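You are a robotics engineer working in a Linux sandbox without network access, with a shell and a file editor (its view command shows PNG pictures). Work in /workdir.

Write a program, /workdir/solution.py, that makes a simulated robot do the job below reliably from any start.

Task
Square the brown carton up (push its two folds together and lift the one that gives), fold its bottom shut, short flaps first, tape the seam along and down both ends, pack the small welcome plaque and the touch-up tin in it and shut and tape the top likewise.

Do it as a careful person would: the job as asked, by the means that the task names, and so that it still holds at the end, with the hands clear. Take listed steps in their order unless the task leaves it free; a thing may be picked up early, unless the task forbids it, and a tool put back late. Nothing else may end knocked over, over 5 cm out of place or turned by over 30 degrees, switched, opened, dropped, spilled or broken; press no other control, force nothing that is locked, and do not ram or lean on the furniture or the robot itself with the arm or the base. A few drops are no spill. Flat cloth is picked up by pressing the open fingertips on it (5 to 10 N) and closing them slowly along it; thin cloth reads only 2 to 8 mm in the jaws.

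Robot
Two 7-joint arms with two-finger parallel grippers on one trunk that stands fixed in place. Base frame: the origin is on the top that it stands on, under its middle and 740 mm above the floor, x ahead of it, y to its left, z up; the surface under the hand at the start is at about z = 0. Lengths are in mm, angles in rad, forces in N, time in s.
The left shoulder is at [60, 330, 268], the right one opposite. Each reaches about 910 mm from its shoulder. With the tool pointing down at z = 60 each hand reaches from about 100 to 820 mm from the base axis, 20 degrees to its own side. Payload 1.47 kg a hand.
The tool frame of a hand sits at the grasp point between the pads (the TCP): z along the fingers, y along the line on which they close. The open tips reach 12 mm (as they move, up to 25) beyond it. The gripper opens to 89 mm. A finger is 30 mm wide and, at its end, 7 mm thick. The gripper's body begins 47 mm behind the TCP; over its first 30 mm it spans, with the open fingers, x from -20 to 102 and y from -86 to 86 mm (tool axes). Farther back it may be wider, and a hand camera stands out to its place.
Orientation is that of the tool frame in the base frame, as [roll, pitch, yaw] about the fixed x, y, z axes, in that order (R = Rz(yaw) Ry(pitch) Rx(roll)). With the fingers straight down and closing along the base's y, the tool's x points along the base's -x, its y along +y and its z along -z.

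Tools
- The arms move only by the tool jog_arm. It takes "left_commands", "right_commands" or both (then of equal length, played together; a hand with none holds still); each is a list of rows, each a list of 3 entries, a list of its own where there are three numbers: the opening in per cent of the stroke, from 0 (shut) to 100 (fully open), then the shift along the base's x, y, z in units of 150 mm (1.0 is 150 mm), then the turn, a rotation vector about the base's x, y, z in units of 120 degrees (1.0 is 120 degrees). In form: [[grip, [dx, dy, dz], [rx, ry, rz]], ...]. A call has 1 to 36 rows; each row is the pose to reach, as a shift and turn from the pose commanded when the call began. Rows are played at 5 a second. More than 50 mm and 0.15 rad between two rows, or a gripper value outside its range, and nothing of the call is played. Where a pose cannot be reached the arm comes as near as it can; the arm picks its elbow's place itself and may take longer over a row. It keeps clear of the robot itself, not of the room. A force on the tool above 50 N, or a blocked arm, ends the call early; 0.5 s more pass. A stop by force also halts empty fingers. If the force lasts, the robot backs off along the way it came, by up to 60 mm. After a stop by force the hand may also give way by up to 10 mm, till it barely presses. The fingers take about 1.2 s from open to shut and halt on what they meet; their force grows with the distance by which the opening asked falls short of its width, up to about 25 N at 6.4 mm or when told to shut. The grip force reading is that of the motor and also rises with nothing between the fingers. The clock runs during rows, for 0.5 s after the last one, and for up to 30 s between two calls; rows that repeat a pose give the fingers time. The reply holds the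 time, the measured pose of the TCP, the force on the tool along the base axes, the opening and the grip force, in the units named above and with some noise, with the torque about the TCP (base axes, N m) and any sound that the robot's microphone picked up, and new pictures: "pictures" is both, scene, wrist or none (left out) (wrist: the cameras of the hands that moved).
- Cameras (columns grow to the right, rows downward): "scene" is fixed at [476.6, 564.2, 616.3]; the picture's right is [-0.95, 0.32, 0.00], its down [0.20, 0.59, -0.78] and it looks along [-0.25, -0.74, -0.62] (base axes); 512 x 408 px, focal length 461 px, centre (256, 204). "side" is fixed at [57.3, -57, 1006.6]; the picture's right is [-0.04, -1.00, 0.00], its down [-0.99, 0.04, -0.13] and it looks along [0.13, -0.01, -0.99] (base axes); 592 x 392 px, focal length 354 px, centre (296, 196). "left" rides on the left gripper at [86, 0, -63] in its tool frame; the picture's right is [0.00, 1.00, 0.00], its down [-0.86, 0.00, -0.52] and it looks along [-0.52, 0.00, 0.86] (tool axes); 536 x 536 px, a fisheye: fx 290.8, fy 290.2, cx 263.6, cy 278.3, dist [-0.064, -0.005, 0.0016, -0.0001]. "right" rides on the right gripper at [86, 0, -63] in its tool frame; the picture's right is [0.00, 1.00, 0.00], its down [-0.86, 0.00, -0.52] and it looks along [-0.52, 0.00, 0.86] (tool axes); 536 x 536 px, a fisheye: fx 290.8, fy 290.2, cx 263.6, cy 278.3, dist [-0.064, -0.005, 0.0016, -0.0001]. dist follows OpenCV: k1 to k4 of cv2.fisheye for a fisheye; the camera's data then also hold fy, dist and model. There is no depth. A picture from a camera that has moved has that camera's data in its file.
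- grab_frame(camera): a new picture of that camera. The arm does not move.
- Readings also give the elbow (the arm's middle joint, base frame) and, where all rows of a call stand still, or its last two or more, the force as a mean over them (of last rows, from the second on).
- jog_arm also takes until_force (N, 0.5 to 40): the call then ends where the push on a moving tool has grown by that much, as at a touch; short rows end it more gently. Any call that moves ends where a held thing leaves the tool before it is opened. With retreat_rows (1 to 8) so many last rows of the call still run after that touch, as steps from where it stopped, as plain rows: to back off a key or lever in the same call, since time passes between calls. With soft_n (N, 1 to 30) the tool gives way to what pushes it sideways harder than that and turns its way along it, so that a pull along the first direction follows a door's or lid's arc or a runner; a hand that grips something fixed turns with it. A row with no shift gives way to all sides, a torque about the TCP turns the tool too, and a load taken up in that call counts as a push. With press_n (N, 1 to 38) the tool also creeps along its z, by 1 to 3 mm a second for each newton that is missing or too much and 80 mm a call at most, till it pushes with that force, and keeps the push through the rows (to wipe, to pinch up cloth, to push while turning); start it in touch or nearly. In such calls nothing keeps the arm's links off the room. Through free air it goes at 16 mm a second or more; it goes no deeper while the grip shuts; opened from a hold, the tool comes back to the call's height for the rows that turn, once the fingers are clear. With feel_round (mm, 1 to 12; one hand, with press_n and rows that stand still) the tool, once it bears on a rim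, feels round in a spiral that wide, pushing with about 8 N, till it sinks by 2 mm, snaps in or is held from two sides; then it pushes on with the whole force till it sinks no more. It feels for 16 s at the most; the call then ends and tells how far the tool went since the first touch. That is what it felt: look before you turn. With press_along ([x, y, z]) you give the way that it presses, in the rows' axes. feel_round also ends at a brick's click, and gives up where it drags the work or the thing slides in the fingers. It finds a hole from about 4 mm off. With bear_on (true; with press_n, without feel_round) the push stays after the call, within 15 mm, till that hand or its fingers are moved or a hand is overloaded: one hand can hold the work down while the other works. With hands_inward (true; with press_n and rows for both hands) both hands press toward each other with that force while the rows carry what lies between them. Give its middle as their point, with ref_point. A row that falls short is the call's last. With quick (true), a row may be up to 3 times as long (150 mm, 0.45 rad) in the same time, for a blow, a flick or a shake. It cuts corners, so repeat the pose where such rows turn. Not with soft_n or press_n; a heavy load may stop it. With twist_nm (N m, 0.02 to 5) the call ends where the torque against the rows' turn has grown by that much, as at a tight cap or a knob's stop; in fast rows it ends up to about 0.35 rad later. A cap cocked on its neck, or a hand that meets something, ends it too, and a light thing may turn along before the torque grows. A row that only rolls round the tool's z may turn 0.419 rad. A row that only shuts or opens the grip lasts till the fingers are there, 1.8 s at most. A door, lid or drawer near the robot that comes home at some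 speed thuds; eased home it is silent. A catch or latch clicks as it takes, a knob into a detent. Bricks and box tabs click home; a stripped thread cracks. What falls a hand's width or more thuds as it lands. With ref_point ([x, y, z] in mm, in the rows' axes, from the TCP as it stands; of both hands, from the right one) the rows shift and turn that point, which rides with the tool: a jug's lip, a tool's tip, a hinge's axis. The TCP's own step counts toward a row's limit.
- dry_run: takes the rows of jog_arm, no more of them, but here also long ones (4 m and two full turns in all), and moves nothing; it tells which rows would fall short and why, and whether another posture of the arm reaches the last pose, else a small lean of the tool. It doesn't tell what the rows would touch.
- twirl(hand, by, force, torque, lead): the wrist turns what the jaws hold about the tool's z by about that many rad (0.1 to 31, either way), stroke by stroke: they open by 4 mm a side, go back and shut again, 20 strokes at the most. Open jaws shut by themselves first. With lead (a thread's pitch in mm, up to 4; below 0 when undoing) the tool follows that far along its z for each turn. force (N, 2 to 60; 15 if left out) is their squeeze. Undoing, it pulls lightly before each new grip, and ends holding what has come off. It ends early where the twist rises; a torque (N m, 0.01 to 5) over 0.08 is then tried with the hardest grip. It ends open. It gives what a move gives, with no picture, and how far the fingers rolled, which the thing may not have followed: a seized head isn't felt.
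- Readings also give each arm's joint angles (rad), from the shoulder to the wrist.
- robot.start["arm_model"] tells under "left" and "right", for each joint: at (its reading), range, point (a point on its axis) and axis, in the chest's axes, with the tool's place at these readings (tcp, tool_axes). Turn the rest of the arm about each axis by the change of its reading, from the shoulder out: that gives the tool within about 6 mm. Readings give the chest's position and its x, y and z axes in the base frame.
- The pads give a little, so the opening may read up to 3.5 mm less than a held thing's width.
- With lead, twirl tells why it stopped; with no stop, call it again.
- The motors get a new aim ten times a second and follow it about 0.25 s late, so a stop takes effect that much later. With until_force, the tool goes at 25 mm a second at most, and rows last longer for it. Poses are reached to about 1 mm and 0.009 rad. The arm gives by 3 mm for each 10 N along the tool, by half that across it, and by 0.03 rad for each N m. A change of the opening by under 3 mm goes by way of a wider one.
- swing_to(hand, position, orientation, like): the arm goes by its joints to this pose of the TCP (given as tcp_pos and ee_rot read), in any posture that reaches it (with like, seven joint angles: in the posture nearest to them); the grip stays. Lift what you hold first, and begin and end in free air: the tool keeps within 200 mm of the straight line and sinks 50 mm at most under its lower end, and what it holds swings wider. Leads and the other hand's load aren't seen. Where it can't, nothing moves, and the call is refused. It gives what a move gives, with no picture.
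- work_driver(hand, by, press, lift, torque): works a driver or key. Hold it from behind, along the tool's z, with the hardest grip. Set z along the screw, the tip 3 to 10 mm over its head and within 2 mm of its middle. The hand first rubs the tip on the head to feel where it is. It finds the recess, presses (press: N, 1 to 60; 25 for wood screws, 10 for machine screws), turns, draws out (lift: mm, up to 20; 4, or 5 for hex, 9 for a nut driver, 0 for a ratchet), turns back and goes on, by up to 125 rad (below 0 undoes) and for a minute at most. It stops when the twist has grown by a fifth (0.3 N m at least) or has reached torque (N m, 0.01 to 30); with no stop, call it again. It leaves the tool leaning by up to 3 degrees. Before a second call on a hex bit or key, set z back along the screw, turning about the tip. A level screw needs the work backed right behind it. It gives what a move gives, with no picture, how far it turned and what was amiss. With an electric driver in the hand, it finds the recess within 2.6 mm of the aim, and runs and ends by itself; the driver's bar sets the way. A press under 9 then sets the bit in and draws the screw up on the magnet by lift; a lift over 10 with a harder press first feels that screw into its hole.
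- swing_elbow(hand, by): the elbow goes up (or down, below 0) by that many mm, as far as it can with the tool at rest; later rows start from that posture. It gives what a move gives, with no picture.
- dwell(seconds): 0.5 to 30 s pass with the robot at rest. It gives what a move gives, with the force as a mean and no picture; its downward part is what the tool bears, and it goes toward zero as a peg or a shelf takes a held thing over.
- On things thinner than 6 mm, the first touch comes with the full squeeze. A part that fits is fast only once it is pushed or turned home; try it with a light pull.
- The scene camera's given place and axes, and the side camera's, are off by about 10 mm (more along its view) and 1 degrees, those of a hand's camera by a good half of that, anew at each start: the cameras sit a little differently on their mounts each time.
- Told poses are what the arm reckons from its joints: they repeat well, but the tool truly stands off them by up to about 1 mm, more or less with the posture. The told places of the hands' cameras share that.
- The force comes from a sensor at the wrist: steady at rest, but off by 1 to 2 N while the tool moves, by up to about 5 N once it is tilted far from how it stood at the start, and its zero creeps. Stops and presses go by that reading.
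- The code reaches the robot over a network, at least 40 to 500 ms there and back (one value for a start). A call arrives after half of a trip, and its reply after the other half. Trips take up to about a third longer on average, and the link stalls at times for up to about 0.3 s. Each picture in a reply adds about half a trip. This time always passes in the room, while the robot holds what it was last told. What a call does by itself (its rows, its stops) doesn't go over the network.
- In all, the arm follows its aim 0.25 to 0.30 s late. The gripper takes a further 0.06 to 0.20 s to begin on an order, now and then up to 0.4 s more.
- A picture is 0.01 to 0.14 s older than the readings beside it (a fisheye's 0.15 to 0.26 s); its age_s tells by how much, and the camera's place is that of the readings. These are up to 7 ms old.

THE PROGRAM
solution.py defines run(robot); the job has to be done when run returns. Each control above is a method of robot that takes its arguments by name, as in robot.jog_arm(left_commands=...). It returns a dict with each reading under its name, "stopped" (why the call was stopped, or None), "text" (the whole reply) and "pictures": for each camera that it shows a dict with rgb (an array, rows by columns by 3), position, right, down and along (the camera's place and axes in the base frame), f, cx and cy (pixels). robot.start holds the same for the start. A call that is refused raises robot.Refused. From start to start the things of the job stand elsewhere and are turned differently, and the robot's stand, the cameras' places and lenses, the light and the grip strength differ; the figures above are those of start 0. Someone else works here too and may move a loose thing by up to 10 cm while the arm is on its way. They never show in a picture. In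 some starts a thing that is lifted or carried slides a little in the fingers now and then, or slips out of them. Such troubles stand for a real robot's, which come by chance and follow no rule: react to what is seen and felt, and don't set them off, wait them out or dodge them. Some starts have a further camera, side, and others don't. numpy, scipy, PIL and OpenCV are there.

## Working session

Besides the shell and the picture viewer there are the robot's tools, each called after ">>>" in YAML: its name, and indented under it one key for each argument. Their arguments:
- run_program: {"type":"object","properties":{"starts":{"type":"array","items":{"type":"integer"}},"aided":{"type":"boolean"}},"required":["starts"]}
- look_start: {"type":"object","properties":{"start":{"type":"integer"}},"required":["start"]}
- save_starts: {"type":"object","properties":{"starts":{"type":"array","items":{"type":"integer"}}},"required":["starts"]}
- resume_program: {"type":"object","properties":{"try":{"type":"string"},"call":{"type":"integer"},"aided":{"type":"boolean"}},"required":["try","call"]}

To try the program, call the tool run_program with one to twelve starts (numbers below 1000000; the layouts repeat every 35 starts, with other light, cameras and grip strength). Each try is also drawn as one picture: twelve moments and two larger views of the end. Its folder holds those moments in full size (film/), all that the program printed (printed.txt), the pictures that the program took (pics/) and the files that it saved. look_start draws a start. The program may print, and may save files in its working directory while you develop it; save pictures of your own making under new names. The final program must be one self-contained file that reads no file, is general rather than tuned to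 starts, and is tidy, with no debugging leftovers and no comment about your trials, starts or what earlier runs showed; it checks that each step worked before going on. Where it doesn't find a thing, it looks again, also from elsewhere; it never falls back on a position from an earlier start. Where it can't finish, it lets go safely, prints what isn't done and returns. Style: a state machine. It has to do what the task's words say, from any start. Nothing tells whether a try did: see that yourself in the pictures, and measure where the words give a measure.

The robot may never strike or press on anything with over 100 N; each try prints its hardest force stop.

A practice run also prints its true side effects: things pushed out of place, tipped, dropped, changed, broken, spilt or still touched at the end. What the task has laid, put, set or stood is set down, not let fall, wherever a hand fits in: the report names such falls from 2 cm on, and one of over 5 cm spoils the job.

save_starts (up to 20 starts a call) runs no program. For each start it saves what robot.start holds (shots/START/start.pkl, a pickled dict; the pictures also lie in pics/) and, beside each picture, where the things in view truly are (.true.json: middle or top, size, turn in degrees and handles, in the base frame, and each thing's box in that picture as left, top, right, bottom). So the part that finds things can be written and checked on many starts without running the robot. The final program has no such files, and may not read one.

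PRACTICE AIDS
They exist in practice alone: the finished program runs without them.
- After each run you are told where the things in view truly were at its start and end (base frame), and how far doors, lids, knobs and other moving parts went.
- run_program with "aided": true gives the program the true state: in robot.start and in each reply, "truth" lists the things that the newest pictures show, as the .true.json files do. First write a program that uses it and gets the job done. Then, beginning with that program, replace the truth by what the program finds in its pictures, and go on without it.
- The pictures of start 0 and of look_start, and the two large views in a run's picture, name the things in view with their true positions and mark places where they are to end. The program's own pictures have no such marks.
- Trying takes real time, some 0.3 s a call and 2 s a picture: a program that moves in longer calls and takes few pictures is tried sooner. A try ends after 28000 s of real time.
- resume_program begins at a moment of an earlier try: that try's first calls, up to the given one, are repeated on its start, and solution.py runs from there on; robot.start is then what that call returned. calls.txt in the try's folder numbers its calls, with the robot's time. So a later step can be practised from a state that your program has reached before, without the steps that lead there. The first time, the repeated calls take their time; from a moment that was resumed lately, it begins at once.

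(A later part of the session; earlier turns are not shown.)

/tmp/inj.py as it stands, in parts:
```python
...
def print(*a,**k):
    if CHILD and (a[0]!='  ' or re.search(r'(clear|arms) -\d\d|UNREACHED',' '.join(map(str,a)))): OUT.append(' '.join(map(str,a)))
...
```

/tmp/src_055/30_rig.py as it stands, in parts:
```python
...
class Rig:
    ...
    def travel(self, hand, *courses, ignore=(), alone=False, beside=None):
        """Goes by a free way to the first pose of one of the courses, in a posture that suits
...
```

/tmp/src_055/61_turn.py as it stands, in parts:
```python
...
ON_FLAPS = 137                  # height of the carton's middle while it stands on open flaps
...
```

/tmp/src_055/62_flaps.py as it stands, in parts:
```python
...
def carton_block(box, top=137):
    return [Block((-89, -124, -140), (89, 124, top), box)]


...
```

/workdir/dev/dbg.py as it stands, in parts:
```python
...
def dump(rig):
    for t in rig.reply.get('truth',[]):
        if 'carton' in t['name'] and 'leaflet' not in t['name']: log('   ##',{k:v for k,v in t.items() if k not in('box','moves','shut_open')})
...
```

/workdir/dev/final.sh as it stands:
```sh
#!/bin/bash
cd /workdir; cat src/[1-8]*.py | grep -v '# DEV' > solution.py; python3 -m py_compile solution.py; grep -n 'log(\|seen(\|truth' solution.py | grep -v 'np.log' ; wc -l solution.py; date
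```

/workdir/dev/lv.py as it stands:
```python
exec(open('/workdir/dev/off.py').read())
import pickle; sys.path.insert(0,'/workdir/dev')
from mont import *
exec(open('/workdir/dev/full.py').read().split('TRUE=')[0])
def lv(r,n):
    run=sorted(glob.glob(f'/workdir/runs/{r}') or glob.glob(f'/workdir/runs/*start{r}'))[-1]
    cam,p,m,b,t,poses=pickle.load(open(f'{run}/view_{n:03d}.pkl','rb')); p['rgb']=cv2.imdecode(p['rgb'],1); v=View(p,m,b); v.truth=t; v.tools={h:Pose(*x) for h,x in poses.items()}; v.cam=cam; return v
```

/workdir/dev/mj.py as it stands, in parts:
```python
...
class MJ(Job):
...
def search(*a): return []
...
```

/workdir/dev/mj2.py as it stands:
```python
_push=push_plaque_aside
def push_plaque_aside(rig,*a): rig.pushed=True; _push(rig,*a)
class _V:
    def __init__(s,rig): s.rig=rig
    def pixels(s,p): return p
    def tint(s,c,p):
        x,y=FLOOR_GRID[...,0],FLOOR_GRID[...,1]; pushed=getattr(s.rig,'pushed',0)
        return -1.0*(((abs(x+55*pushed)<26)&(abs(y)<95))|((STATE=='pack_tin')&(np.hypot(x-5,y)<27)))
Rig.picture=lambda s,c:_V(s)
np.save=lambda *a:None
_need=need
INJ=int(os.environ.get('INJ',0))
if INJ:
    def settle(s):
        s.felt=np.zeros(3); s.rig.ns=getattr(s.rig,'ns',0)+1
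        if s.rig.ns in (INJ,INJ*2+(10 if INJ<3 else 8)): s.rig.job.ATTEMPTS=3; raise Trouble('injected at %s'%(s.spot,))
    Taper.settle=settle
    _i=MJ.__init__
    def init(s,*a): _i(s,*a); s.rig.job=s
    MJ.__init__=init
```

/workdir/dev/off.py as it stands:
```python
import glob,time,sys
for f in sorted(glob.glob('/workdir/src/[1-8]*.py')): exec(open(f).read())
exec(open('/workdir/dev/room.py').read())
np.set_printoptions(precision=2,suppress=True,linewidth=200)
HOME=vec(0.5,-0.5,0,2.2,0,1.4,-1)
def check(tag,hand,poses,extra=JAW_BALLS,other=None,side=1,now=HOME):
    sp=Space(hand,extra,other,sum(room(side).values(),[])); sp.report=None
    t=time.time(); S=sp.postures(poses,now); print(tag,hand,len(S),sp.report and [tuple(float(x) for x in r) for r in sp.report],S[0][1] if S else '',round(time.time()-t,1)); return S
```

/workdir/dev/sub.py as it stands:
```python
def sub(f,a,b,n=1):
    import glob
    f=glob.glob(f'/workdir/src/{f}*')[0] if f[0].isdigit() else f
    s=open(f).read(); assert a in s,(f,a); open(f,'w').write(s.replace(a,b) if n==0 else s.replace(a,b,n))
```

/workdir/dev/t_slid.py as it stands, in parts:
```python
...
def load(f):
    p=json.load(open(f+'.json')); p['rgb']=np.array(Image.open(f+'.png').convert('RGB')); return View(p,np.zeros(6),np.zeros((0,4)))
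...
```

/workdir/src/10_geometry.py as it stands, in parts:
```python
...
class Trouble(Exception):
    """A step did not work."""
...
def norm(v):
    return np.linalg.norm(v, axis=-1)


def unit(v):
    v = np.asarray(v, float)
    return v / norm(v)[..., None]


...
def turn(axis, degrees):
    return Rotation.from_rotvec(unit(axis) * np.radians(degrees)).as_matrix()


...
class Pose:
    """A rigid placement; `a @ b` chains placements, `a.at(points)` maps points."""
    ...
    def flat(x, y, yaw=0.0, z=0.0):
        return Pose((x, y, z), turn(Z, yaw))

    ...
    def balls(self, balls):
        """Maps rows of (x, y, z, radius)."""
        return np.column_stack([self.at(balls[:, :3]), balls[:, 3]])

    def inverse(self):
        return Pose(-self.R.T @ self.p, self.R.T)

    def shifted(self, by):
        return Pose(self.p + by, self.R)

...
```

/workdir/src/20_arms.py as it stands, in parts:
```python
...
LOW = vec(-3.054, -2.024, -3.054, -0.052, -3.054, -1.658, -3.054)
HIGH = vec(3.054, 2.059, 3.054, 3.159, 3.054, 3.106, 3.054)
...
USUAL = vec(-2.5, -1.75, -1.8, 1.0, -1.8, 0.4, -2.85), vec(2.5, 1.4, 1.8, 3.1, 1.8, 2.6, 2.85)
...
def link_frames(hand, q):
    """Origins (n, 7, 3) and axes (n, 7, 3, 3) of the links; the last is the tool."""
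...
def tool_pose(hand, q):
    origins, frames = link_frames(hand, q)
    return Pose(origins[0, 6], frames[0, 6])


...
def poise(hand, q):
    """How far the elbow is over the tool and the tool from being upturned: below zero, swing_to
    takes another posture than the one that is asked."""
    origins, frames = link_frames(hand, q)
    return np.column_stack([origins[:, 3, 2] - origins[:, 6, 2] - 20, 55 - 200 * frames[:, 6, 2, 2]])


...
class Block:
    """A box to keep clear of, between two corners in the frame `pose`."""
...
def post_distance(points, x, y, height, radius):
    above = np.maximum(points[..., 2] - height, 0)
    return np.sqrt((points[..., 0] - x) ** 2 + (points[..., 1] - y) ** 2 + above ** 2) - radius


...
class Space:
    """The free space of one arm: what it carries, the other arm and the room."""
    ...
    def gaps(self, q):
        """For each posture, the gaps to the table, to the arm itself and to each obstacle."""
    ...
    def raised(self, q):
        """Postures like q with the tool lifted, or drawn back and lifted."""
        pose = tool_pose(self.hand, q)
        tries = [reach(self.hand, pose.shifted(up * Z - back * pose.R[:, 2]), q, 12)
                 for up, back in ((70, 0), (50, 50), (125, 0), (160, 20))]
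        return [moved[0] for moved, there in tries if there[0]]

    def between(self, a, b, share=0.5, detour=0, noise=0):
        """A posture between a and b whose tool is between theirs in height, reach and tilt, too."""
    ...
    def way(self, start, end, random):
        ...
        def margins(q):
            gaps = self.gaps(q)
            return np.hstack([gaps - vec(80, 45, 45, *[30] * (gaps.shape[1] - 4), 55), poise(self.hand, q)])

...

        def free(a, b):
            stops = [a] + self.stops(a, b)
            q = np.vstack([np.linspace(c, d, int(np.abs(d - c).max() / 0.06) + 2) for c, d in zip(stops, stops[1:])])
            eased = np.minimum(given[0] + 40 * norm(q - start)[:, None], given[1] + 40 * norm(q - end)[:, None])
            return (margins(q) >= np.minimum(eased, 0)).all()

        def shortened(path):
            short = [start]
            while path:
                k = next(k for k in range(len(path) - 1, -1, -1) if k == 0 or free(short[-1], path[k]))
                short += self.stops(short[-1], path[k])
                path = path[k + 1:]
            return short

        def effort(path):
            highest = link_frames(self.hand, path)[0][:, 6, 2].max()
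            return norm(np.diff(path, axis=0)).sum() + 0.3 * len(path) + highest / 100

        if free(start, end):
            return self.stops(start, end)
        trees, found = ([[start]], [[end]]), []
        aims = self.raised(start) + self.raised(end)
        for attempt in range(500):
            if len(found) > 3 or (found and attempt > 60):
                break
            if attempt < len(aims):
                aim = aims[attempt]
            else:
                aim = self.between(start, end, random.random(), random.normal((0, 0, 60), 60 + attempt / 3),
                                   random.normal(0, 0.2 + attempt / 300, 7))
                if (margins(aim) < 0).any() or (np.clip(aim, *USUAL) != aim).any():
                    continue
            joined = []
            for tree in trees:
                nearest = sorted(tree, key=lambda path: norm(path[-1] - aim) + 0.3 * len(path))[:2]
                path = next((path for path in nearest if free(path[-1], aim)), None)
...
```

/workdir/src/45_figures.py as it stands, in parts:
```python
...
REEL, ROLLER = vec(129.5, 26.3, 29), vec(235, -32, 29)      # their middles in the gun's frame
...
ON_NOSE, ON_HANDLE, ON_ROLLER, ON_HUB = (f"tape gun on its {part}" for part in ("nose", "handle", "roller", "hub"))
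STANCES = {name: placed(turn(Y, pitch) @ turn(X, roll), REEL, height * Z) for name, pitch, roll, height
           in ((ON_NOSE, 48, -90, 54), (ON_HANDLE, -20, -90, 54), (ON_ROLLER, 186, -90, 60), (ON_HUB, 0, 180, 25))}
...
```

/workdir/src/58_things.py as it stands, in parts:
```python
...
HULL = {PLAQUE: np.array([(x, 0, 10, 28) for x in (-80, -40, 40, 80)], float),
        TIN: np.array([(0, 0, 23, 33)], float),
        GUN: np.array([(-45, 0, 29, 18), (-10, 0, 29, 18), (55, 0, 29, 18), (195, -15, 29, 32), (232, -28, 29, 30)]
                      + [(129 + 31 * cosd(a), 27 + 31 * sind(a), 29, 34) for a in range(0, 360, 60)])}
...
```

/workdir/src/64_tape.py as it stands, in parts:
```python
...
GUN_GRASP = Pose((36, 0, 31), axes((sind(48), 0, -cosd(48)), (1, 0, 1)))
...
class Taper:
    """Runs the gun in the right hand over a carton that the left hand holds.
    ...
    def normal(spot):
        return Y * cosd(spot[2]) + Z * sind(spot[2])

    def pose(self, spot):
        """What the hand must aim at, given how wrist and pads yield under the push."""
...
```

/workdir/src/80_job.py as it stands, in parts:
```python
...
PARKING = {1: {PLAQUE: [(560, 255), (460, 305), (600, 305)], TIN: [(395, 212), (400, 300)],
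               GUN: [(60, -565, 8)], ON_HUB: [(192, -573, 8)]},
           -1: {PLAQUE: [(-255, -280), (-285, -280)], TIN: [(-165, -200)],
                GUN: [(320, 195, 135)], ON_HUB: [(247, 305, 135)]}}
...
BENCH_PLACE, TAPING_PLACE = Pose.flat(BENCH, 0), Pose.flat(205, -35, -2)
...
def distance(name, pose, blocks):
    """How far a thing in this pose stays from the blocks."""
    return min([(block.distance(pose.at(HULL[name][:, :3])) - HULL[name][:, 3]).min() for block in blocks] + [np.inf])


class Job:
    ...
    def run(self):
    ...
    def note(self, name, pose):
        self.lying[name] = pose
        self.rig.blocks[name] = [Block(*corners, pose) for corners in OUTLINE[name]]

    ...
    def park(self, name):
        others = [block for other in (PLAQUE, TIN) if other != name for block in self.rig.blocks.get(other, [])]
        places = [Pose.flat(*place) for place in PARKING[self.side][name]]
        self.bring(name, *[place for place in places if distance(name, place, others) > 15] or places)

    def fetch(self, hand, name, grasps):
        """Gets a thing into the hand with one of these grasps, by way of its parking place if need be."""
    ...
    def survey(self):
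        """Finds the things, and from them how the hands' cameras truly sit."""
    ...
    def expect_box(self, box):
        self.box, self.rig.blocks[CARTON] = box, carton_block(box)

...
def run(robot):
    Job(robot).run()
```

```bash
cd /workdir && dev/final.sh; grep -h COVER runs/072*/log.txt | awk '{print $2,$3}' | sort -k1,1 -k2,2n | awk '{a[$1]=a[$1]" "$2} END{for(k in a) print k,a[k]}'; for s in 1136 1138; do echo == $s; n=$(grep -n TROUBLE runs/072_start$s/log.txt | head -1 | cut -d: -f1); sed 's/ *##.*//; s/ W=.* y-\?[0-9]*//' runs/072_start$s/log.txt | sed -n "$((n-14)),$((n+34))p" | grep -v grab_fr | cut -c1-220; done
```

```text
1903 solution.py
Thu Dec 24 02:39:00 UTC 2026
plaque  9312 9424 9456 9456 9744 9792 9904 9920 9920 9968 10288 10304 10336 10368 10416 10512 10528 10560 10576 10576 10624 10640 10672 10736 10784 10784 11520 11520 11632 11728
tin  2352 2480 2544 2592 2592 2608 2608 2640 2720 2784
== 1136
250 jog_a 480.9 L[134,7,217] F[0.0,1.7,4.6] w0
251 jog_a 482.1 L[134,6,216] F[-0.1,4.6,11.2] w0
252 jog_a 483.2 L[134,6,216] F[1.2,7.0,19.8] w0
253 jog_a 484.1 L[134,6,216] F[1.1,10.0,25.1] w0
254 swing 485.9 L[134,6,216] F[1.1,9.4,25.0] w0 R[210,-135,446] F[-0.1,-0.5,-4.0] w22
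255 dwell 487.1 L[134,6,216] F[1.1,9.5,25.1] w0
SEE hub [-2.  1. -4.] match 1.00/84 1 
SLID [-0.29  0.   -0.85] (np.float64(6.9433993200154145), np.float64(0.07313486386904793))
257 jog_a 493.6 L[134,6,216] F[0.6,7.4,24.4] w0 R[218,179,331] F[0.2,0.2,-0.3] w0  !! heard: thud
258 dwell 494.7 L[134,6,216] F[0.6,7.3,24.3] w0
SEE hub [24. -6. 15.] match 0.21/101 1 
SEE hub [36. 38.  1.] match 0.03/64 1 
TROUBLE the gun is not seen in the hand
260 jog_a 496.0 L[134,6,217] F[-0.7,0.6,1.8] w0  !! stopped in row 1 (right hand): the held thing left the tool; the commanded pose is now the measured one
261 jog_a 497.5 L[121,21,234] F[0.0,-0.1,-0.5] w0
262 jog_a 500.4 L[121,21,289] F[0.1,-0.2,-0.3] w0
STATE right_gun
263 swing 503.2 R[260,-150,400] F[-0.3,-0.8,0.1] w0
264 swing 506.4 L[289,149,482] F[-0.1,0.1,-0.2] w0
265 swing 509.7 L[260,150,400] F[0.3,0.0,-0.3] w0
266 dwell 510.9 L[260,150,400] F[0.2,-0.3,-0.1] w0 R[260,-150,400] F[-0.5,-0.4,-0.2] w0
269 swing 513.9 L[250,230,340] F[-0.2,-0.2,-0.3] w0
270 swing 516.5 R[250,-230,340] F[-0.4,0.4,0.3] w0
271 dwell 517.6 L[250,230,340] F[-0.0,-0.0,-0.3] w0 R[250,-230,340] F[-0.3,0.4,0.3] w0
274 swing 522.9 L[330,200,330] F[0.1,-0.3,-0.4] w0
275 swing 527.4 R[330,-200,330] F[-0.3,0.4,0.1] w0
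276 dwell 528.6 L[330,200,330] F[0.0,-0.2,-0.2] w0 R[330,-200,330] F[-0.4,0.7,0.1] w0
SEE tape gun [174. 431. -93.] match 0.92/213 6 err [-0.2 -0.1] 0.5
STATE tape_again
279 swing 537.4 L[260,150,400] F[-0.4,-0.3,-0.4] w0
280 swing 543.3 R[260,-150,400] F[-0.4,-0.6,-0.4] w0
281 dwell 544.5 L[260,150,400] F[-0.1,0.0,-0.3] w0 R[260,-150,400] F[-0.3,-0.5,-0.3] w0
SEE box [198. -28.  -2.  -1.  90.  90.  92.  92.] match 0.85/331 2 err [-1.1  1.4] -0.3
STATE tape
284 dwell 546.6 L[260,150,400] F[-0.1,-0.1,-0.4] w0 R[260,-150,400] F[-0.3,-0.5,-0.3] w0
SEE box [198. -28.  -2.  -1.  90.  90.  91.  92.] match 0.84/329 2 err [-1.1  1.3] -0.2
tack share 1.0
== 1138
SEE hub [ 1. -2.  1.] match 1.00/84 1 
184 jog_a 343.1 R[112,-598,131] F[-0.9,-0.3,-4.7] w22
185 jog_a 343.9 L[260,150,400] F[0.1,0.4,0.5] w88
186 swing 346.7 L[228,90,385] F[-0.2,0.5,0.5] w88
187 swing 349.5 L[206,47,369] F[0.4,0.2,0.5] w88
188 swing 350.5 L[206,47,298] F[0.6,0.6,0.2] w88
189 jog_a 354.8 L[207,46,212] F[-0.3,-1.3,12.3] w91
190 jog_a 355.6 L[207,46,210] F[-0.6,-0.4,12.5] w91
191 jog_a 356.4 L[207,46,208] F[-0.2,-0.3,12.9] w91
192 jog_a 357.2 L[207,46,207] F[-0.7,-0.4,13.0] w91
193 jog_a 358.0 L[207,46,206] F[-0.7,0.2,14.0] w91
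194 jog_a 359.0 L[208,46,205] F[-1.1,0.6,16.9] w91
195 swing 361.0 L[208,46,205] F[-0.9,0.5,16.8] w91 R[118,-543,332] F[-0.5,-0.4,0.3] w23  !! heard: thud
196 swing 362.1 L[209,46,209] F[-0.1,-1.0,9.5] w91 R[155,-505,373] F[8.2,12.0,9.1] w0  !! stopped (right hand): the held thing left the tool; the commanded pose is now the measured one
TROUBLE the right arm was stopped on its way
197 jog_a 363.7 L[212,60,234] F[0.7,1.0,3.7] w89  !! stopped in row 4 (left hand): the held thing left the tool; the commanded pose is now the measured one
198 jog_a 364.5 L[213,61,242] F[0.0,0.3,0.4] w88
199 jog_a 367.0 L[213,61,289] F[0.3,0.4,0.4] w88
STATE right_gun
200 swing 368.1 L[212,61,359] F[0.4,0.2,0.5] w88
201 swing 370.7 L[239,103,380] F[-0.3,0.3,0.5] w88
202 swing 373.2 L[260,150,400] F[0.0,0.1,0.7] w88
203 swing 376.6 R[260,-150,400] F[-0.2,-0.2,0.6] w0
204 dwell 377.6 L[260,150,400] F[-0.0,0.2,0.5] w88 R[260,-150,400] F[-0.1,-0.2,0.6] w0
207 swing 379.9 L[250,229,340] F[-0.3,0.1,0.8] w88
208 swing 382.2 R[250,-230,340] F[-0.5,0.0,-0.2] w0
209 dwell 383.2 L[250,230,340] F[-0.2,0.4,0.5] w88 R[250,-230,340] F[-0.5,0.1,-0.1] w0
212 swing 387.6 L[330,200,330] F[0.0,0.4,0.6] w88
213 swing 391.9 R[330,-200,330] F[-0.4,-0.2,-0.2] w0
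214 dwell 392.9 L[330,200,330] F[-0.1,0.3,0.7] w88 R[330,-200,330] F[-0.2,-0.1,-0.2] w0
SEE tape gun NONE 6 true [ 316. -553.    0.]
SEE tape gun on its nose NONE 6 
SEE tape gun on its handle [ 246. -443.  122.] match 0.67/204 6 
217 jog_a 402.2 R[330,-200,330] F[-0.2,0.1,-0.0] w77
218 swing 404.3 R[281,-325,248] F[0.0,0.0,0.2] w77
219 swing 405.8 R[254,-455,275] F[0.3,-0.3,0.6] w77
220 swing 407.6 R[253,-454,205] F[0.3,-0.5,0.9] w77
221 dwell 408.7 L[330,200,330] F[-0.1,0.1,0.5] w88 R[253,-454,205] F[0.4,-0.5,0.9] w77
SEE tape gun on its handle [ 246. -444.  121.] match 0.85/144 1 
223 jog_a 410.0 R[253,-456,169] F[0.6,-0.9,0.4] w77
224 jog_a 413.2 R[253,-457,105] F[0.5,-0.5,0.6] w77
225 jog_a 415.2 R[253,-457,105] F[0.0,-0.2,1.2] w54
```

```bash
cd /workdir && python -c "
from PIL import Image
import glob
ims=[Image.open(sorted(glob.glob('runs/072_start%d/see_*tape*.jpg'%s))[k]) for s,k in ((1136,-1),(1138,-1))]
print([i.size for i in ims])
im=Image.new('RGB',(1072,1072))
for k,i in enumerate(ims): im.paste(i,(0,536*k))
im.save('/tmp/a.png')"
```

```text
[(1072, 536), (536, 536)]
```

View /tmp/a.png

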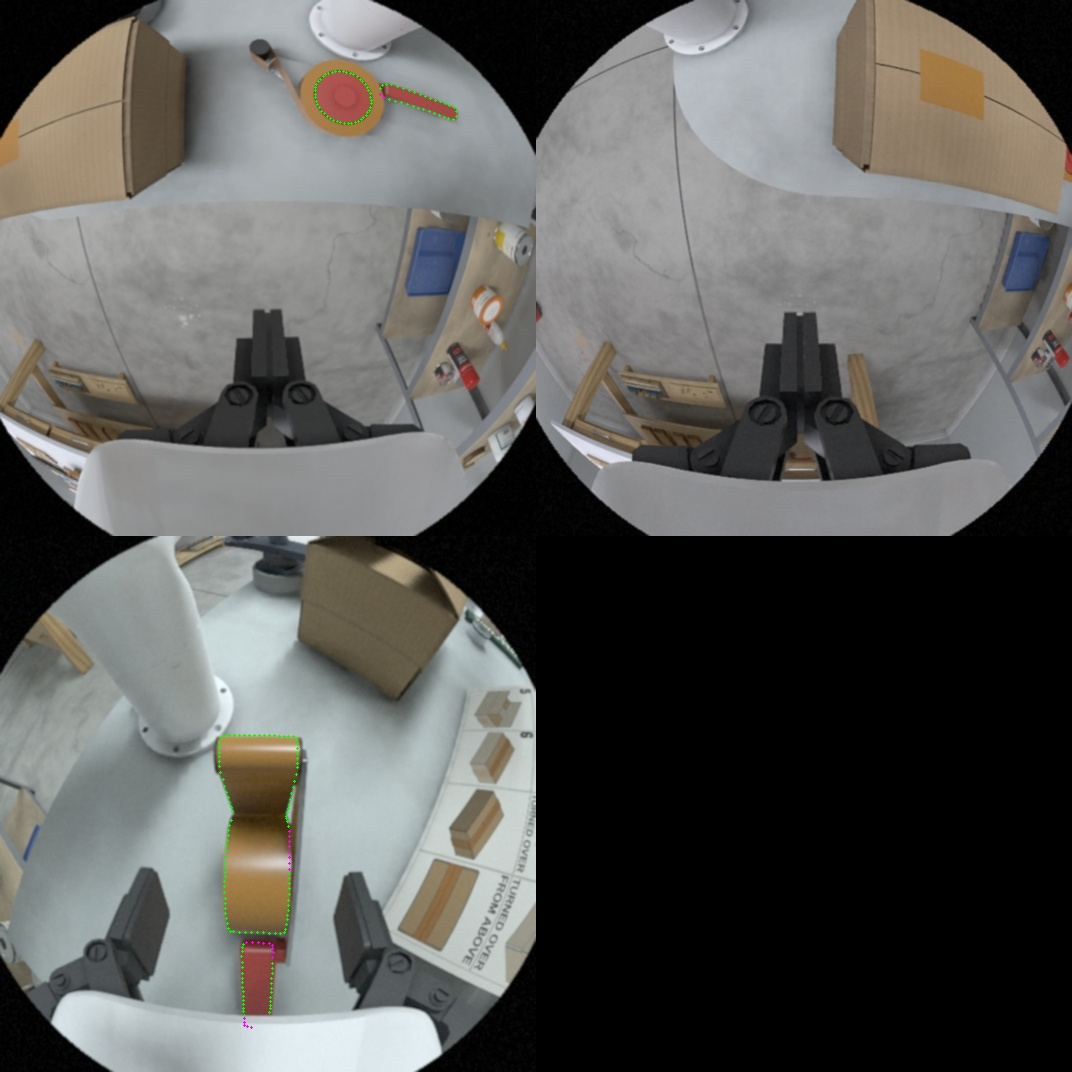

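```bash
cd /workdir && export OMP_NUM_THREADS=1 && cat dev/t_right2.py; sed 's/ *##.*//; s/ W=.* y-\?[0-9]*//' runs/072_start1138/log.txt | tail -24 | cut -c1-150; grep "^226" runs/072_start1138/log.txt | sed 's/.*##//'
```

```text
import sys; sys.argv=['x']
__name__='x'
exec(open('/workdir/dev/mj.py').read())
LOUD=False
j=MJ(0); j.survey(); j.note(PLAQUE,Pose.flat(560,255)); j.note(TIN,Pose.flat(395,212)); j.expect_box(TAPING_PLACE.shifted(ON_FLAPS*Z)); j.rig.blocks[CARTON]=carton_block(j.box,55)
del j.lying[GUN],j.rig.blocks[GUN]; rig=j.rig
def row(name,P,load):
    o=''
    for g in GRASPS[name]:
        rig.load[RIGHT]=g.inverse().balls(HULL[name]) if load else np.zeros((0,4))
        o+='.#'[rig.reaches(RIGHT,descent(P@g),[name])]
    return o
for name in STANCES:
    print(name)
    print(' from',*[f'{x},{y},{w}:'+row(name,Pose.flat(x,y,w+180*(name==ON_ROLLER)),0) for x,y,w in ((188,-345,-84),(160,-300,-60),(220,-350,-77),(125,-480,-114),(230,-450,-90),(200,-480,-30))])
    up=STANCES[ON_NOSE]@STANCES[ON_HUB].inverse() if name==ON_HUB else Pose()
    for x,y in ((200,-470),(250,-430),(240,-500)):
        print(' to',x,y,*[f'{w}:'+row(name,Pose.flat(x,y,w)@up,1) for w in (range(0,360,45) if name==ON_HUB else (0,-25,-50,-75))])
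222 grab_frame right 
SEE tape gun on its handle [ 246. -444.  121.] match 0.85/144 1 
223 jog_a 410.0 R[253,-456,169] F[0.6,-0.9,0.4] w77
224 jog_a 413.2 R[253,-457,105] F[0.5,-0.5,0.6] w77
225 jog_a 415.2 R[253,-457,105] F[0.0,-0.2,1.2] w54
226 jog_a 417.2 R[253,-456,204] F[0.1,-0.5,-3.4] w54
TROUBLE the right arm finds no way to [ 347. -497.  146.]
227 jog_a 425.8 R[262,-469,238] F[0.1,-0.5,-3.5] w54
228 jog_a 428.5 R[262,-470,290] F[0.3,-0.8,-3.4] w54
STATE right_gun
TROUBLE the right arm finds no way to [ 347. -497.  146.]
STATE right_gun
TROUBLE the right arm finds no way to [ 347. -497.  146.]
STATE right_gun
TROUBLE the right arm finds no way to [ 347. -497.  146.]
STATE right_gun
TROUBLE the right arm finds no way to [ 347. -497.  146.]
STATE right_gun
TROUBLE the right arm finds no way to [ 347. -497.  146.]
229 swing 459.6 R[252,-456,204] F[0.6,-0.4,-3.2] w54
230 jog_a 460.6 R[253,-456,174] F[0.6,-0.5,-3.5] w54
231 jog_a 465.1 R[253,-456,105] F[0.6,-0.3,-2.6] w54  !! stopped in row 19 (right hand): touch
232 jog_a 466.3 R[253,-456,105] F[0.3,-0.4,0.1] w71
233 jog_a 467.9 R[253,-456,205] F[0.5,-0.7,0.5] w71
 [0.524, -0.585, -1.159, 2.361, -0.141, 1.656, -2.478] [-0.02, -0.03, 0.0]
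```

```bash
cd /workdir && export OMP_NUM_THREADS=1 && cat dev/t_fall.py dev/t_fall2.py dev/t_right.py | cut -c1-260; cat dev/room.py
```

```text
exec(open('/workdir/dev/lv.py').read())
import time
for r,ns in (('055_start1076',[242,243,247,248,252,253]),('056_start4',[56,57,61,62,66,67]),('056_start3',[59,60,64,65,69,70]),('060_start1076',[73,74,78,79,83,84]),('055_start1078',None)):
    if ns is None: ns=[int(f[-7:-4]) for f in sorted(glob.glob(f'/workdir/runs/{r}/view_*'))[:6]]
    vs=[lv(r,n) for n in ns]
    print(r,[(t['handles'],t['yaw']) for v in vs for t in v.truth if 'gun' in t['name']][:1])
    for k in (6,):
        for name in (GUN,*STANCES):
            t=time.time(); c,p,y=LOOKS[name]; out=[]
            for pose in search(Figure(c,p),vs[:k],y,[],1):
                f=Figure(c,p,pose); fit([f],vs[:k]); out.append(f'{pose.score:.2f} {pose.p[:2]} {pose.yaw:.0f} -> {f.values.round()} {f.match:.2f}/{f.seen}')
            print(' ',k,name[-8:],*out,f'{time.time()-t:.1f}s',sep=' | ')
exec(open('/workdir/dev/lv.py').read())
ims=[]
for r,ns,name,pose in (('055_start1076',[248,253,258],ON_NOSE,(183,-346,-84)),('056_start4',[62,67,72],'tape gun on its handle',(220,-352,-77)),('056_start3',[65,75,85],ON_NOSE,(123,-483,-114))):
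    vs=[lv(r,n) for n in ns]; c,p,y=LOOKS[name]
    if '4' in r[-1]: p0=p; p=lambda: [x+9*Z for x in p0()]
    f=Figure(c,p,Pose.flat(*pose)); fit([f],vs); print(f.values,f.match,(f.pose@STANCES[name]).at((0,0,29)))
    for v in vs:
        im=draw(v,[f]); x,y=np.clip(v.pixels(f.pose.at((0,0,70))),120,416).astype(int); ims.append(Image.fromarray(im[y-120:y+120,x-120:x+120]))
mont(ims,'/tmp/a.png',3,1.7,['']*9)
import sys; which=int(sys.argv[1]); sys.argv=['x']
__name__='x'
exec(open('/workdir/dev/mj.py').read())
LOUD=False
rng=np.random.default_rng(3)
for name in ((ON_NOSE,ON_HANDLE),(ON_HUB,))[which]:
  for k in range(6):
    j=MJ(0); j.survey(); j.note(PLAQUE,Pose.flat(560,255)); j.note(TIN,Pose.flat(395,212)); j.expect_box(TAPING_PLACE.shifted(ON_FLAPS*Z)); j.rig.blocks[CARTON]=carton_block(j.box,55)
    del j.lying[GUN],j.rig.blocks[GUN]
    while 1:
        P=Pose.flat(rng.uniform(130,280),rng.uniform(-520,-250),(-80+180*(name==ON_ROLLER))+rng.uniform(-45,60))
        b=P.balls(HULL[name])
        if distance(name,P,j.rig.blocks[CARTON])>5 and (post_distance(b[:,:3],60,-330,200,50)-b[:,3]).min()>0: break
    j.spot=lambda n,v:(j.note(n,P) or True) if n==name else None
    t=time.time()
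    try: j.right_gun(); r='ok'
    except Trouble as e: r=str(e)
    print(name[-6:],P.p[:2].round(),round(P.yaw),r,j.rig.aim[RIGHT].p.round(),round(time.time()-t),flush=True)
def room(side=1):
    lean=lambda x:Pose((x,0,0),turn(Y,29.5))
    F=Pose() if side>0 else Pose.flat(295,0,180)
    return {'room':[Block((455,-900,375),(900,10,620),F),Block((465,-900,920),(900,150,1200),F),Block((700,-900,0),(900,900,1200),F),Block((-900,-900,0),(0,-690,1200),F),Block((-900,-1200,0),(900,-830,1200),F)],
     'leaflet':[Block((0,-480,0),(200,y,305),F@lean(x)) for x,y in ((348,75),(440,165))]}
```

```bash
cd /workdir && export OMP_NUM_THREADS=1 && cat > dev/t_drop.py <<'EOF'
import sys; ARGS=sys.argv[1:]; sys.argv=['x']
__name__='x'
exec(open('/workdir/dev/mj.py').read())
LOUD='-v' in ARGS; _print=print; OUT=[]
def print(*a,**k):
    if LOUD: _print(*a)
    if a[0]!='  ' or re.search(r'(clear|arms) -\d\d|UNREACHED',' '.join(map(str,a))): OUT.append(' '.join(map(str,a)))
def need(c,m):
    if not c: raise Trouble(m)
ALL={GUN:Pose(),**STANCES}
def rest(G):
    """stance and pose in which a gun let go in pose G comes to rest"""
    n=GUN if G.R[2,2]>.5 else max(STANCES,key=lambda n:STANCES[n].R[2]@G.R[2]); P=G@ALL[n].inverse()
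    up=unit(P.R[:,2]); R=turn(Z,180)@turn(up+Z,180)@P.R; F=Pose((0,0,0),R); F=Pose.flat(0,0,F.yaw)
    return n,F.shifted((G.at(REEL)-(F@ALL[n]).at(REEL))*(1,1,0))
_grip,_let=grip_thing,let_go
def grip_thing(rig,hand,name,target): _grip(rig,hand,name,target); J.inhand=rig.aim[hand].inverse()@J.gun[1]@ALL[name]; J.steps.append(hand[0]+':'+name.split()[-1])
def let_go(rig,hand,name,*a): _let(rig,hand,name,*a); J.gun=rest(rig.aim[hand]@J.inhand)
class FJ(MJ):
    def spot(s,name,views):
        if name not in ALL or not s.gun: return MJ.spot(s,name,views)
        if name==s.gun[0]: s.note(*s.gun); return True
def case(k):
    global J
    rng=np.random.default_rng(k); turned=k%5==4
    J=j=FJ(16 if turned else 0); j.gun=None; j.steps=[]; j.survey(); j.rig.random=rng
    for n in (PLAQUE,TIN): j.note(n,Pose.flat(*PARKING[j.side][n][0]))
    j.expect_box(TAPING_PLACE.shifted(ON_FLAPS*Z)); j.rig.blocks[CARTON]=carton_block(j.box,55); j.gun_home=j.lying.pop(GUN); del j.rig.blocks[GUN]
    name=[GUN,ON_HUB,ON_NOSE,ON_HANDLE,ON_ROLLER][rng.choice(5,p=(.5,.17,.14,.15,.04))]; left=rng.random()<(.6 if turned else .3)
    while 1:
        at=(rng.uniform(110,320),rng.uniform(150,520 if turned else 360) if left else rng.uniform(-400 if turned else -600,-220),0)
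        P=Pose.flat(0,0,rng.uniform(0,360) if name!=GUN or rng.random()<.3 else rng.normal(-90,30) if left else rng.uniform(-10,120)); P=P.shifted((at-(P@ALL[name]).at(REEL))*(1,1,0))
        b=P.balls(HULL[name])
        if distance(name,P,sum(j.rig.blocks.values(),[]))>0 and min((post_distance(b[:,:3],60,y,200,55)-b[:,3]).min() for y in (330,-330))>0: break
    j.gun=name,P; j.ATTEMPTS=6; OUT.clear()
    def goal():
        if j.held: j.park(GUN)
        j.fetch(RIGHT,GUN,[GUN_GRASP]); j.taper.box=j.box; j.rig.travel(RIGHT,[j.taper.pose(Taper.WAITING)]); j.ok=True
    j.ok=False; j.waiting=goal; j.survey=j.right_gun; j.give_up=lambda:None
    t=time.time(); j.run()
    _print('ok  ' if j.ok else 'FAIL',k,'T'*turned,name.split()[-1],np.round(at[:2]),round(P.yaw),' '.join(j.steps),f'{time.time()-t:.0f}s',len(OUT)-j.ok,*list(dict.fromkeys(o.split('): ')[-1] for o in OUT[:len(OUT)-j.ok]))[:2],flush=True)
for k in eval(ARGS[0]): case(k)
EOF
(timeout 570 python dev/t_drop.py "range(0,120,2)" > /tmp/m1.txt 2>&1 & timeout 570 python dev/t_drop.py "range(1,120,2)" > /tmp/m2.txt 2>&1; wait); cat /tmp/m1.txt /tmp/m2.txt | grep -c ^ok; cat /tmp/m1.txt /tmp/m2.txt | grep -v "^ok" | sed 's/the //g; s/tape gun//g' | cut -c1-150
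```

```text
47
FAIL 2  gun [149. 162.] -123 r:gun 79s 7 right arm finds no way to [  92. -560.  138.]    25 back_off:110/jog:71 right [177. 237. 277.] room 0.18 clea
FAIL 6  hub [ 188. -458.] -5  3s 6 right hand cannot move  on its hub
FAIL 8  gun [ 177. -300.] 41  2s 6 right hand cannot move 
FAIL 10  handle [199. 351.] -63  2s 6 right hand cannot move  on its handle
FAIL 22  gun [289. 326.] -160  1s 6 right hand cannot move 
FAIL 28  handle [ 271. -588.] 18 r:handle 41s 8    18 grip_thing:40/jog:71 right [ 257. -592.  105.] room 0.41 clear -43 arms 387     19 grip_thing:42
FAIL 46  handle [217. 307.] -43 r:handle 59s 9    19 grip_thing:40/jog:71 right [216. 308. 101.] room 1.21 clear -46 arms 11     20 grip_thing:42/jog:
FAIL 54 T gun [210. 413.] 62  1s 6 left hand cannot move 
FAIL 60  gun [313. 358.] -62  1s 6 right hand cannot move 
FAIL 1  hub [ 140. -240.] 112  4s 6 right hand cannot move  on its hub
FAIL 3  gun [211. 184.] 10  2s 6 right hand cannot move 
FAIL 13  handle [ 280. -501.] 28 r:handle 43s 8    17 grip_thing:40/jog:71 right [ 268. -507.  104.] room 0.27 clear -44 arms 413     18 grip_thing:42
FAIL 17  handle [191. 240.] -140  5s 6 right arm finds no way to [192. 241. 201.]
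FAIL 25  gun [318. 315.] 81  1s 6 right hand cannot move 
FAIL 29 T gun [219. 248.] 7  1s 6 left hand cannot move 
FAIL 31  handle [251. 249.] -116 r:handle 56s 8    19 grip_thing:40/jog:71 right [252. 251. 101.] room 1.38 clear -46 arms 52     20 grip_thing:42/jog
FAIL 39 T hub [307. 396.] -85 l:hub 2s 8    23 grip_thing:40/jog:71 left [325. 496.  35.] room 0.53 clear -30 arms 422     24 grip_thing:42/jog:71 lef
FAIL 41  handle [ 183. -406.] -143 r:handle 28s 8    17 grip_thing:40/jog:71 right [ 195. -397.  104.] room 0.41 clear -44 arms 373     18 grip_thing:
FAIL 43  hub [310. 326.] -167 r:hub r:hub 83s 9    21 grip_thing:40/jog:71 right [396. 318.  35.] room 1.03 clear -30 arms 73     22 grip_thing:42/jog
FAIL 45  hub [ 196. -345.] -134 r:hub 65s 8    18 grip_thing:40/jog:71 right [ 282. -294.   35.] room 0.25 clear -30 arms 311     19 grip_thing:42/jog
FAIL 55  handle [ 156. -513.] 177 r:handle 39s 8    17 grip_thing:40/jog:71 right [ 170. -513.  104.] room 0.41 clear -44 arms 463     18 grip_thing:4
FAIL 57  nose [ 287. -471.] 142  5s 6 right arm finds no way to [ 285. -469.  201.]
FAIL 69 T hub [292. 422.] 172 l:hub 2s 9    22 grip_thing:40/jog:71 left [382. 382.  34.] room 0.57 clear -30 arms 184     23 grip_thing:42/jog:71 lef
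```

```bash
cd /workdir && export OMP_NUM_THREADS=1 && python - <<'EOF'
s=open('dev/t_drop.py').read()
s=s.replace("def case(k):",'''_way=Space.way
def way(s,a,b,r):
    t=time.time(); w=_way(s,a,b,r)
    if w is None and '-k' in ARGS:
        pickle.dump((s.hand,s.extra,s.other,[(b_.to_local.p,b_.to_local.R,b_.half) for b_ in s.blocks],a,b),open(f'/tmp/ways/{K}_{len(glob.glob(f"/tmp/ways/{K}_*"))}.pkl','wb'))
        _print(K,s.hand,len(s.extra),a,b,tool_pose(s.hand,a).p.round(),tool_pose(s.hand,b).p.round(),s.gaps([a,b])[:,:2].round().tolist(),s.gaps([a,b])[:,2:].min(1).round(),poise(s.hand,[a,b]).round().tolist())
        if len(glob.glob(f"/tmp/ways/{K}_*"))>1: raise SystemError
    return w
Space.way=way
def case(k):''').replace("for k in eval(ARGS[0]): case(k)","for K in eval(ARGS[0]):\n    with contextlib.suppress(SystemError): case(K)")
s=s.replace("re.search(r'(clear|arms) -\\d\\d|UNREACHED',' '.join(map(str,a)))","re.search(r'arms -\\d\\d|UNREACHED',' '.join(map(str,a)))")
open('dev/t_drop.py','w').write(s)
EOF
mkdir -p /tmp/ways; python dev/t_drop.py "[2,13,17,28,31,41,43,45,46,55,57]" -k | cut -c1-230
```

```text
2 right 17 [ 1.12  0.89  0.38  1.01 -0.15  1.61 -2.7 ] [-0.47 -1.75 -1.2   2.82 -0.99  1.63 -0.87] [181. 257. 138.] [  92. -560.  138.] [[95.0, 219.0], [95.0, 103.0]] [ 1. 64.] [[257.0, 243.0], [78.0, 243.0]]
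2 right 17 [ 1.12  0.89  0.38  1.01 -0.15  1.61 -2.7 ] [-0.49 -1.7  -1.2   2.83 -0.97  1.6  -0.89] [181. 257. 138.] [  92. -560.  138.] [[95.0, 219.0], [95.0, 103.0]] [ 1. 65.] [[257.0, 243.0], [91.0, 243.0]]
13 right 17 [ 0.04 -1.65 -1.18  2.8  -0.74  1.27 -0.79] [ 1.74 -1.54 -1.45  1.47 -0.9   2.55 -1.34] [ 268. -507.  204.] [ 356. -550.  146.] [[89.0, 149.0], [54.0, 89.0]] [73.  3.] [[39.0, 208.0], [116.0, 163.0]]
13 right 17 [ 0.04 -1.65 -1.18  2.8  -0.74  1.27 -0.79] [ 1.74 -1.48 -1.51  1.48 -0.87  2.5  -1.39] [ 268. -507.  204.] [ 356. -550.  146.] [[89.0, 149.0], [54.0, 104.0]] [73.  1.] [[39.0, 208.0], [131.0, 163.0]]
FAIL 17  handle [191. 240.] -140  5s 6 the right arm finds no way to [192. 241. 201.]
28 right 17 [-0.66 -0.57 -0.64  2.68  0.45  0.97 -1.81] [ 1.74 -1.54 -1.45  1.47 -0.9   2.55 -1.34] [ 257. -592.  205.] [ 356. -550.  146.] [[89.0, 168.0], [54.0, 89.0]] [53.  3.] [[313.0, 208.0], [116.0, 163.0]]
28 right 17 [-0.66 -0.57 -0.64  2.68  0.45  0.97 -1.81] [ 1.74 -1.48 -1.51  1.48 -0.87  2.5  -1.39] [ 257. -592.  205.] [ 356. -550.  146.] [[89.0, 168.0], [54.0, 104.0]] [53.  1.] [[313.0, 208.0], [131.0, 163.0]]
31 right 17 [ 1.28  0.59 -0.05  1.28  0.04  1.36  0.11] [ 0.34 -0.14 -0.33  2.47 -0.53  1.47  1.01] [252. 251. 201.] [ 304. -442.  160.] [[89.0, 221.0], [70.0, 112.0]] [49.  0.] [[260.0, 254.0], [385.0, 196.0]]
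31 right 17 [ 1.28  0.59 -0.05  1.28  0.04  1.36  0.11] [ 0.34 -0.14 -0.33  2.47 -0.53  1.47  1.01] [252. 251. 201.] [ 304. -442.  160.] [[89.0, 221.0], [70.0, 112.0]] [49.  0.] [[260.0, 254.0], [385.0, 196.0]]
41 right 17 [ 1.45 -1.35 -0.98  2.6  -0.64  2.3  -2.64] [ 1.74 -1.54 -1.45  1.47 -0.9   2.55 -1.34] [ 194. -397.  205.] [ 356. -550.  146.] [[89.0, 27.0], [54.0, 89.0]] [51.  3.] [[136.0, 208.0], [116.0, 163.0]]
41 right 17 [ 1.45 -1.35 -0.98  2.6  -0.64  2.3  -2.64] [ 1.74 -1.49 -1.5   1.48 -0.88  2.51 -1.38] [ 194. -397.  205.] [ 356. -550.  146.] [[89.0, 27.0], [54.0, 101.0]] [51.  1.] [[136.0, 208.0], [129.0, 163.0]]
43 right 17 [ 1.32  0.89 -0.26  1.1  -0.1   0.97  1.  ] [-0.16 -0.97 -0.86  2.82 -0.92  1.5   2.63] [396. 318. 135.] [ 107. -558.  135.] [[91.0, 211.0], [91.0, 117.0]] [55. 80.] [[259.0, 243.0], [306.0, 243.0]]
43 right 17 [ 1.32  0.89 -0.26  1.1  -0.1   0.97  1.  ] [-0.17 -0.96 -0.85  2.83 -0.91  1.49  2.62] [396. 318. 135.] [ 107. -558.  135.] [[91.0, 211.0], [91.0, 117.0]] [55. 80.] [[259.0, 243.0], [309.0, 243.0]]
45 right 17 [ 1.53 -1.06 -1.09  2.66 -0.82  1.65 -2.85] [-0.48 -1.75 -1.21  2.83 -1.    1.63 -0.88] [ 282. -294.  135.] [  92. -560.  135.] [[91.0, 12.0], [91.0, 115.0]] [42. 64.] [[278.0, 243.0], [81.0, 243.0]]
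45 right 17 [ 1.53 -1.06 -1.09  2.66 -0.82  1.65 -2.85] [-0.49 -1.7  -1.21  2.83 -0.98  1.59 -0.9 ] [ 282. -294.  135.] [  92. -560.  135.] [[91.0, 12.0], [91.0, 115.0]] [42. 65.] [[278.0, 243.0], [93.0, 243.0]]
46 right 17 [ 1.39  0.76 -0.06  1.01 -0.03  1.41 -1.04] [ 0.13 -0.13 -0.12  2.47 -0.52  1.46  0.99] [216. 308. 201.] [ 304. -442.  160.] [[89.0, 222.0], [70.0, 112.0]] [15.  0.] [[222.0, 254.0], [386.0, 196.0]]
46 right 17 [ 1.39  0.76 -0.06  1.01 -0.03  1.41 -1.04] [ 0.34 -0.14 -0.33  2.47 -0.53  1.47  1.01] [216. 308. 201.] [ 304. -442.  160.] [[89.0, 222.0], [70.0, 112.0]] [15.  0.] [[222.0, 254.0], [385.0, 196.0]]
55 right 17 [ 0.96 -1.37 -1.11  2.4  -0.77  2.36 -2.64] [ 1.74 -1.54 -1.45  1.47 -0.9   2.55 -1.34] [ 170. -513.  205.] [ 356. -550.  146.] [[89.0, 59.0], [54.0, 89.0]] [48.  3.] [[125.0, 208.0], [116.0, 163.0]]
55 right 17 [ 0.96 -1.37 -1.11  2.4  -0.77  2.36 -2.64] [ 1.74 -1.48 -1.51  1.48 -0.87  2.5  -1.39] [ 170. -513.  205.] [ 356. -550.  146.] [[89.0, 59.0], [54.0, 104.0]] [48.  1.] [[125.0, 208.0], [131.0, 163.0]]
FAIL 57  nose [ 287. -471.] 142  4s 6 the right arm finds no way to [ 285. -469.  201.]
```

```bash
cd /workdir && export OMP_NUM_THREADS=1 && cat > /tmp/e.py <<'EOF'
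exec(open('dev/sub.py').read())
sub('20','''        for attempt in range(500):
            if len(found) > 3 or (found and attempt > 60):
                break
''','''        for attempt in range(500):
            if len(found) > 3 or (found and attempt > 60):
                break
            if attempt > 60:
                aims += [grown(tree) for tree in trees]
''') if 0 else 0
s=open('src/20_arms.py').read()
a=s.index('        def free(a, b):'); b=s.index('        def shortened(path):')
s=s[:a]+'''        def allowed(q):
            eased = np.minimum(given[0] + 40 * norm(q - start)[:, None], given[1] + 40 * norm(q - end)[:, None])
            return (margins(q) >= np.minimum(eased, 0)).all(1)

        def free(a, b):
            stops = [a] + self.stops(a, b)
            return allowed(np.vstack([np.linspace(c, d, int(np.abs(d - c).max() / 0.06) + 2)
                                      for c, d in zip(stops, stops[1:])])).all()

'''+s[b:]
a=s.index('        trees, found = ([[start]], [[end]]), []')
s=s[:a]+'''        def detour(wide):
            return self.between(start, end, random.random(), random.normal((0, 0, 60), 60 + 100 * wide),
                                random.normal(0, 0.2 + wide, 7))

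        def leap(tree, aim):
            nearest = sorted(tree, key=lambda path: norm(path[-1] - aim) + 0.3 * len(path))[:2]
            path = next((path + [aim] for path in nearest if free(path[-1], aim)), None)
            tree += [path] if path else []
            return path

        def creep(tree, aim):
            path = tree[norm(np.array([path[-1] for path in tree]) - aim).argmin()]
            q = np.linspace(path[-1], aim, 4 * int(np.abs(aim - path[-1]).max() / 0.2 + 1) + 1)[1:]
            for stop in q[np.cumprod(allowed(q)) > 0][3::4]:
                path = path + [stop]
                tree.append(path)
            return path

        if free(start, end):
            return self.stops(start, end)
        trees, found = ([[start]], [[end]]), []
        detours = (aim for aim in map(detour, np.linspace(0, 0.3, 70))
                   if (margins(aim) > 0).all() and (np.clip(aim, *USUAL) == aim).all())
        for aim in itertools.chain(self.raised(start), self.raised(end), detours):
            there, back = (leap(tree, aim) for tree in trees)
            found += [shortened(there[1:] + back[-2::-1])] if there and back else []
            if len(found) > 3:
                break
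        for attempt in range(0 if found else 700):
            order = 1 if attempt % 2 else -1
            one, other = trees[::order]
            near = one[random.integers(len(one))][-1] + random.normal(0, 0.4, 7)
            path = creep(one, np.clip(near if attempt % 3 else detour(0.6), LOW + 0.1, HIGH - 0.1))
            there, back = (path, creep(other, path[-1]))[::order]
            if np.allclose(there[-1], back[-1]):
                return shortened(there[1:] + back[-2::-1])[1:]
        return min(found, key=effort)[1:] if found else None


'''
s=s.replace('''        if free(start, end):
            return self.stops(start, end)
        def detour''','''        def detour''')
open('src/20_arms.py','w').write(s)
EOF
cp src/20_arms.py /tmp/20_old.py; python /tmp/e.py; cat > dev/t_way.py <<'EOF'
exec(open('/workdir/dev/off.py').read())
import pickle
for f in sorted(glob.glob('/tmp/ways/*'))[int(sys.argv[1])::2]:
    h,ex,o,bl,a,b=pickle.load(open(f,'rb')); B=[]
    for p,R,half in bl: k=Block(Z,X); k.to_local=Pose(p,R); k.half=half; B.append(k)
    out=[]
    for seed in range(3):
        t=time.time(); w=Space(h,ex,o,B).way(a,b,np.random.default_rng(seed)); out.append(f'{time.time()-t:.1f}s '+('none' if w is None else f'n{len(w)} len{norm(np.diff([a]+w,axis=0)).sum():.1f} z{link_frames(h,w)[0][:,6,2].max():.0f}'))
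    print(f[10:],*out,sep=' | ')
EOF
(python dev/t_way.py 0 > /tmp/m1.txt 2>&1 & python dev/t_way.py 1 > /tmp/m2.txt 2>&1; wait); cat /tmp/m1.txt /tmp/m2.txt
```

```text
13_0.pkl | 4.8s none | 4.1s none | 4.6s none
28_0.pkl | 5.1s none | 4.8s none | 5.0s none
2_0.pkl | 4.0s n5 len6.4 z357 | 1.7s n4 len5.6 z365 | 2.9s n5 len5.5 z512
31_0.pkl | 1.9s n5 len3.8 z402 | 1.5s n5 len4.8 z388 | 2.4s n6 len3.8 z400
41_0.pkl | 4.3s none | 4.1s none | 4.1s none
43_0.pkl | 0.9s n4 len5.4 z386 | 1.8s n6 len5.4 z410 | 4.9s none
45_0.pkl | 1.6s n3 len4.3 z287 | 1.4s n3 len4.4 z345 | 1.6s n4 len4.5 z323
46_0.pkl | 3.6s n5 len5.7 z488 | 3.1s n4 len5.5 z404 | 3.3s n5 len4.4 z381
55_0.pkl | 4.6s none | 4.2s none | 4.4s none
13_1.pkl | 4.8s none | 4.0s none | 4.4s none
28_1.pkl | 4.8s none | 4.8s none | 4.8s none
2_1.pkl | 2.7s n6 len5.3 z357 | 1.7s n4 len5.5 z333 | 4.2s n5 len5.7 z443
31_1.pkl | 1.9s n5 len3.8 z402 | 1.4s n5 len4.8 z388 | 2.4s n6 len3.8 z399
41_1.pkl | 4.3s none | 4.0s none | 4.1s none
43_1.pkl | 1.3s n3 len5.3 z434 | 0.8s n3 len6.0 z414 | 3.2s n4 len5.5 z445
45_1.pkl | 1.0s n4 len4.8 z363 | 0.9s n3 len3.9 z304 | 1.5s n3 len3.5 z275
46_1.pkl | 2.9s n5 len6.2 z493 | 1.4s n5 len5.9 z451 | 3.1s n5 len6.4 z387
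55_1.pkl | 4.7s none | 4.2s none | 4.2s none
```

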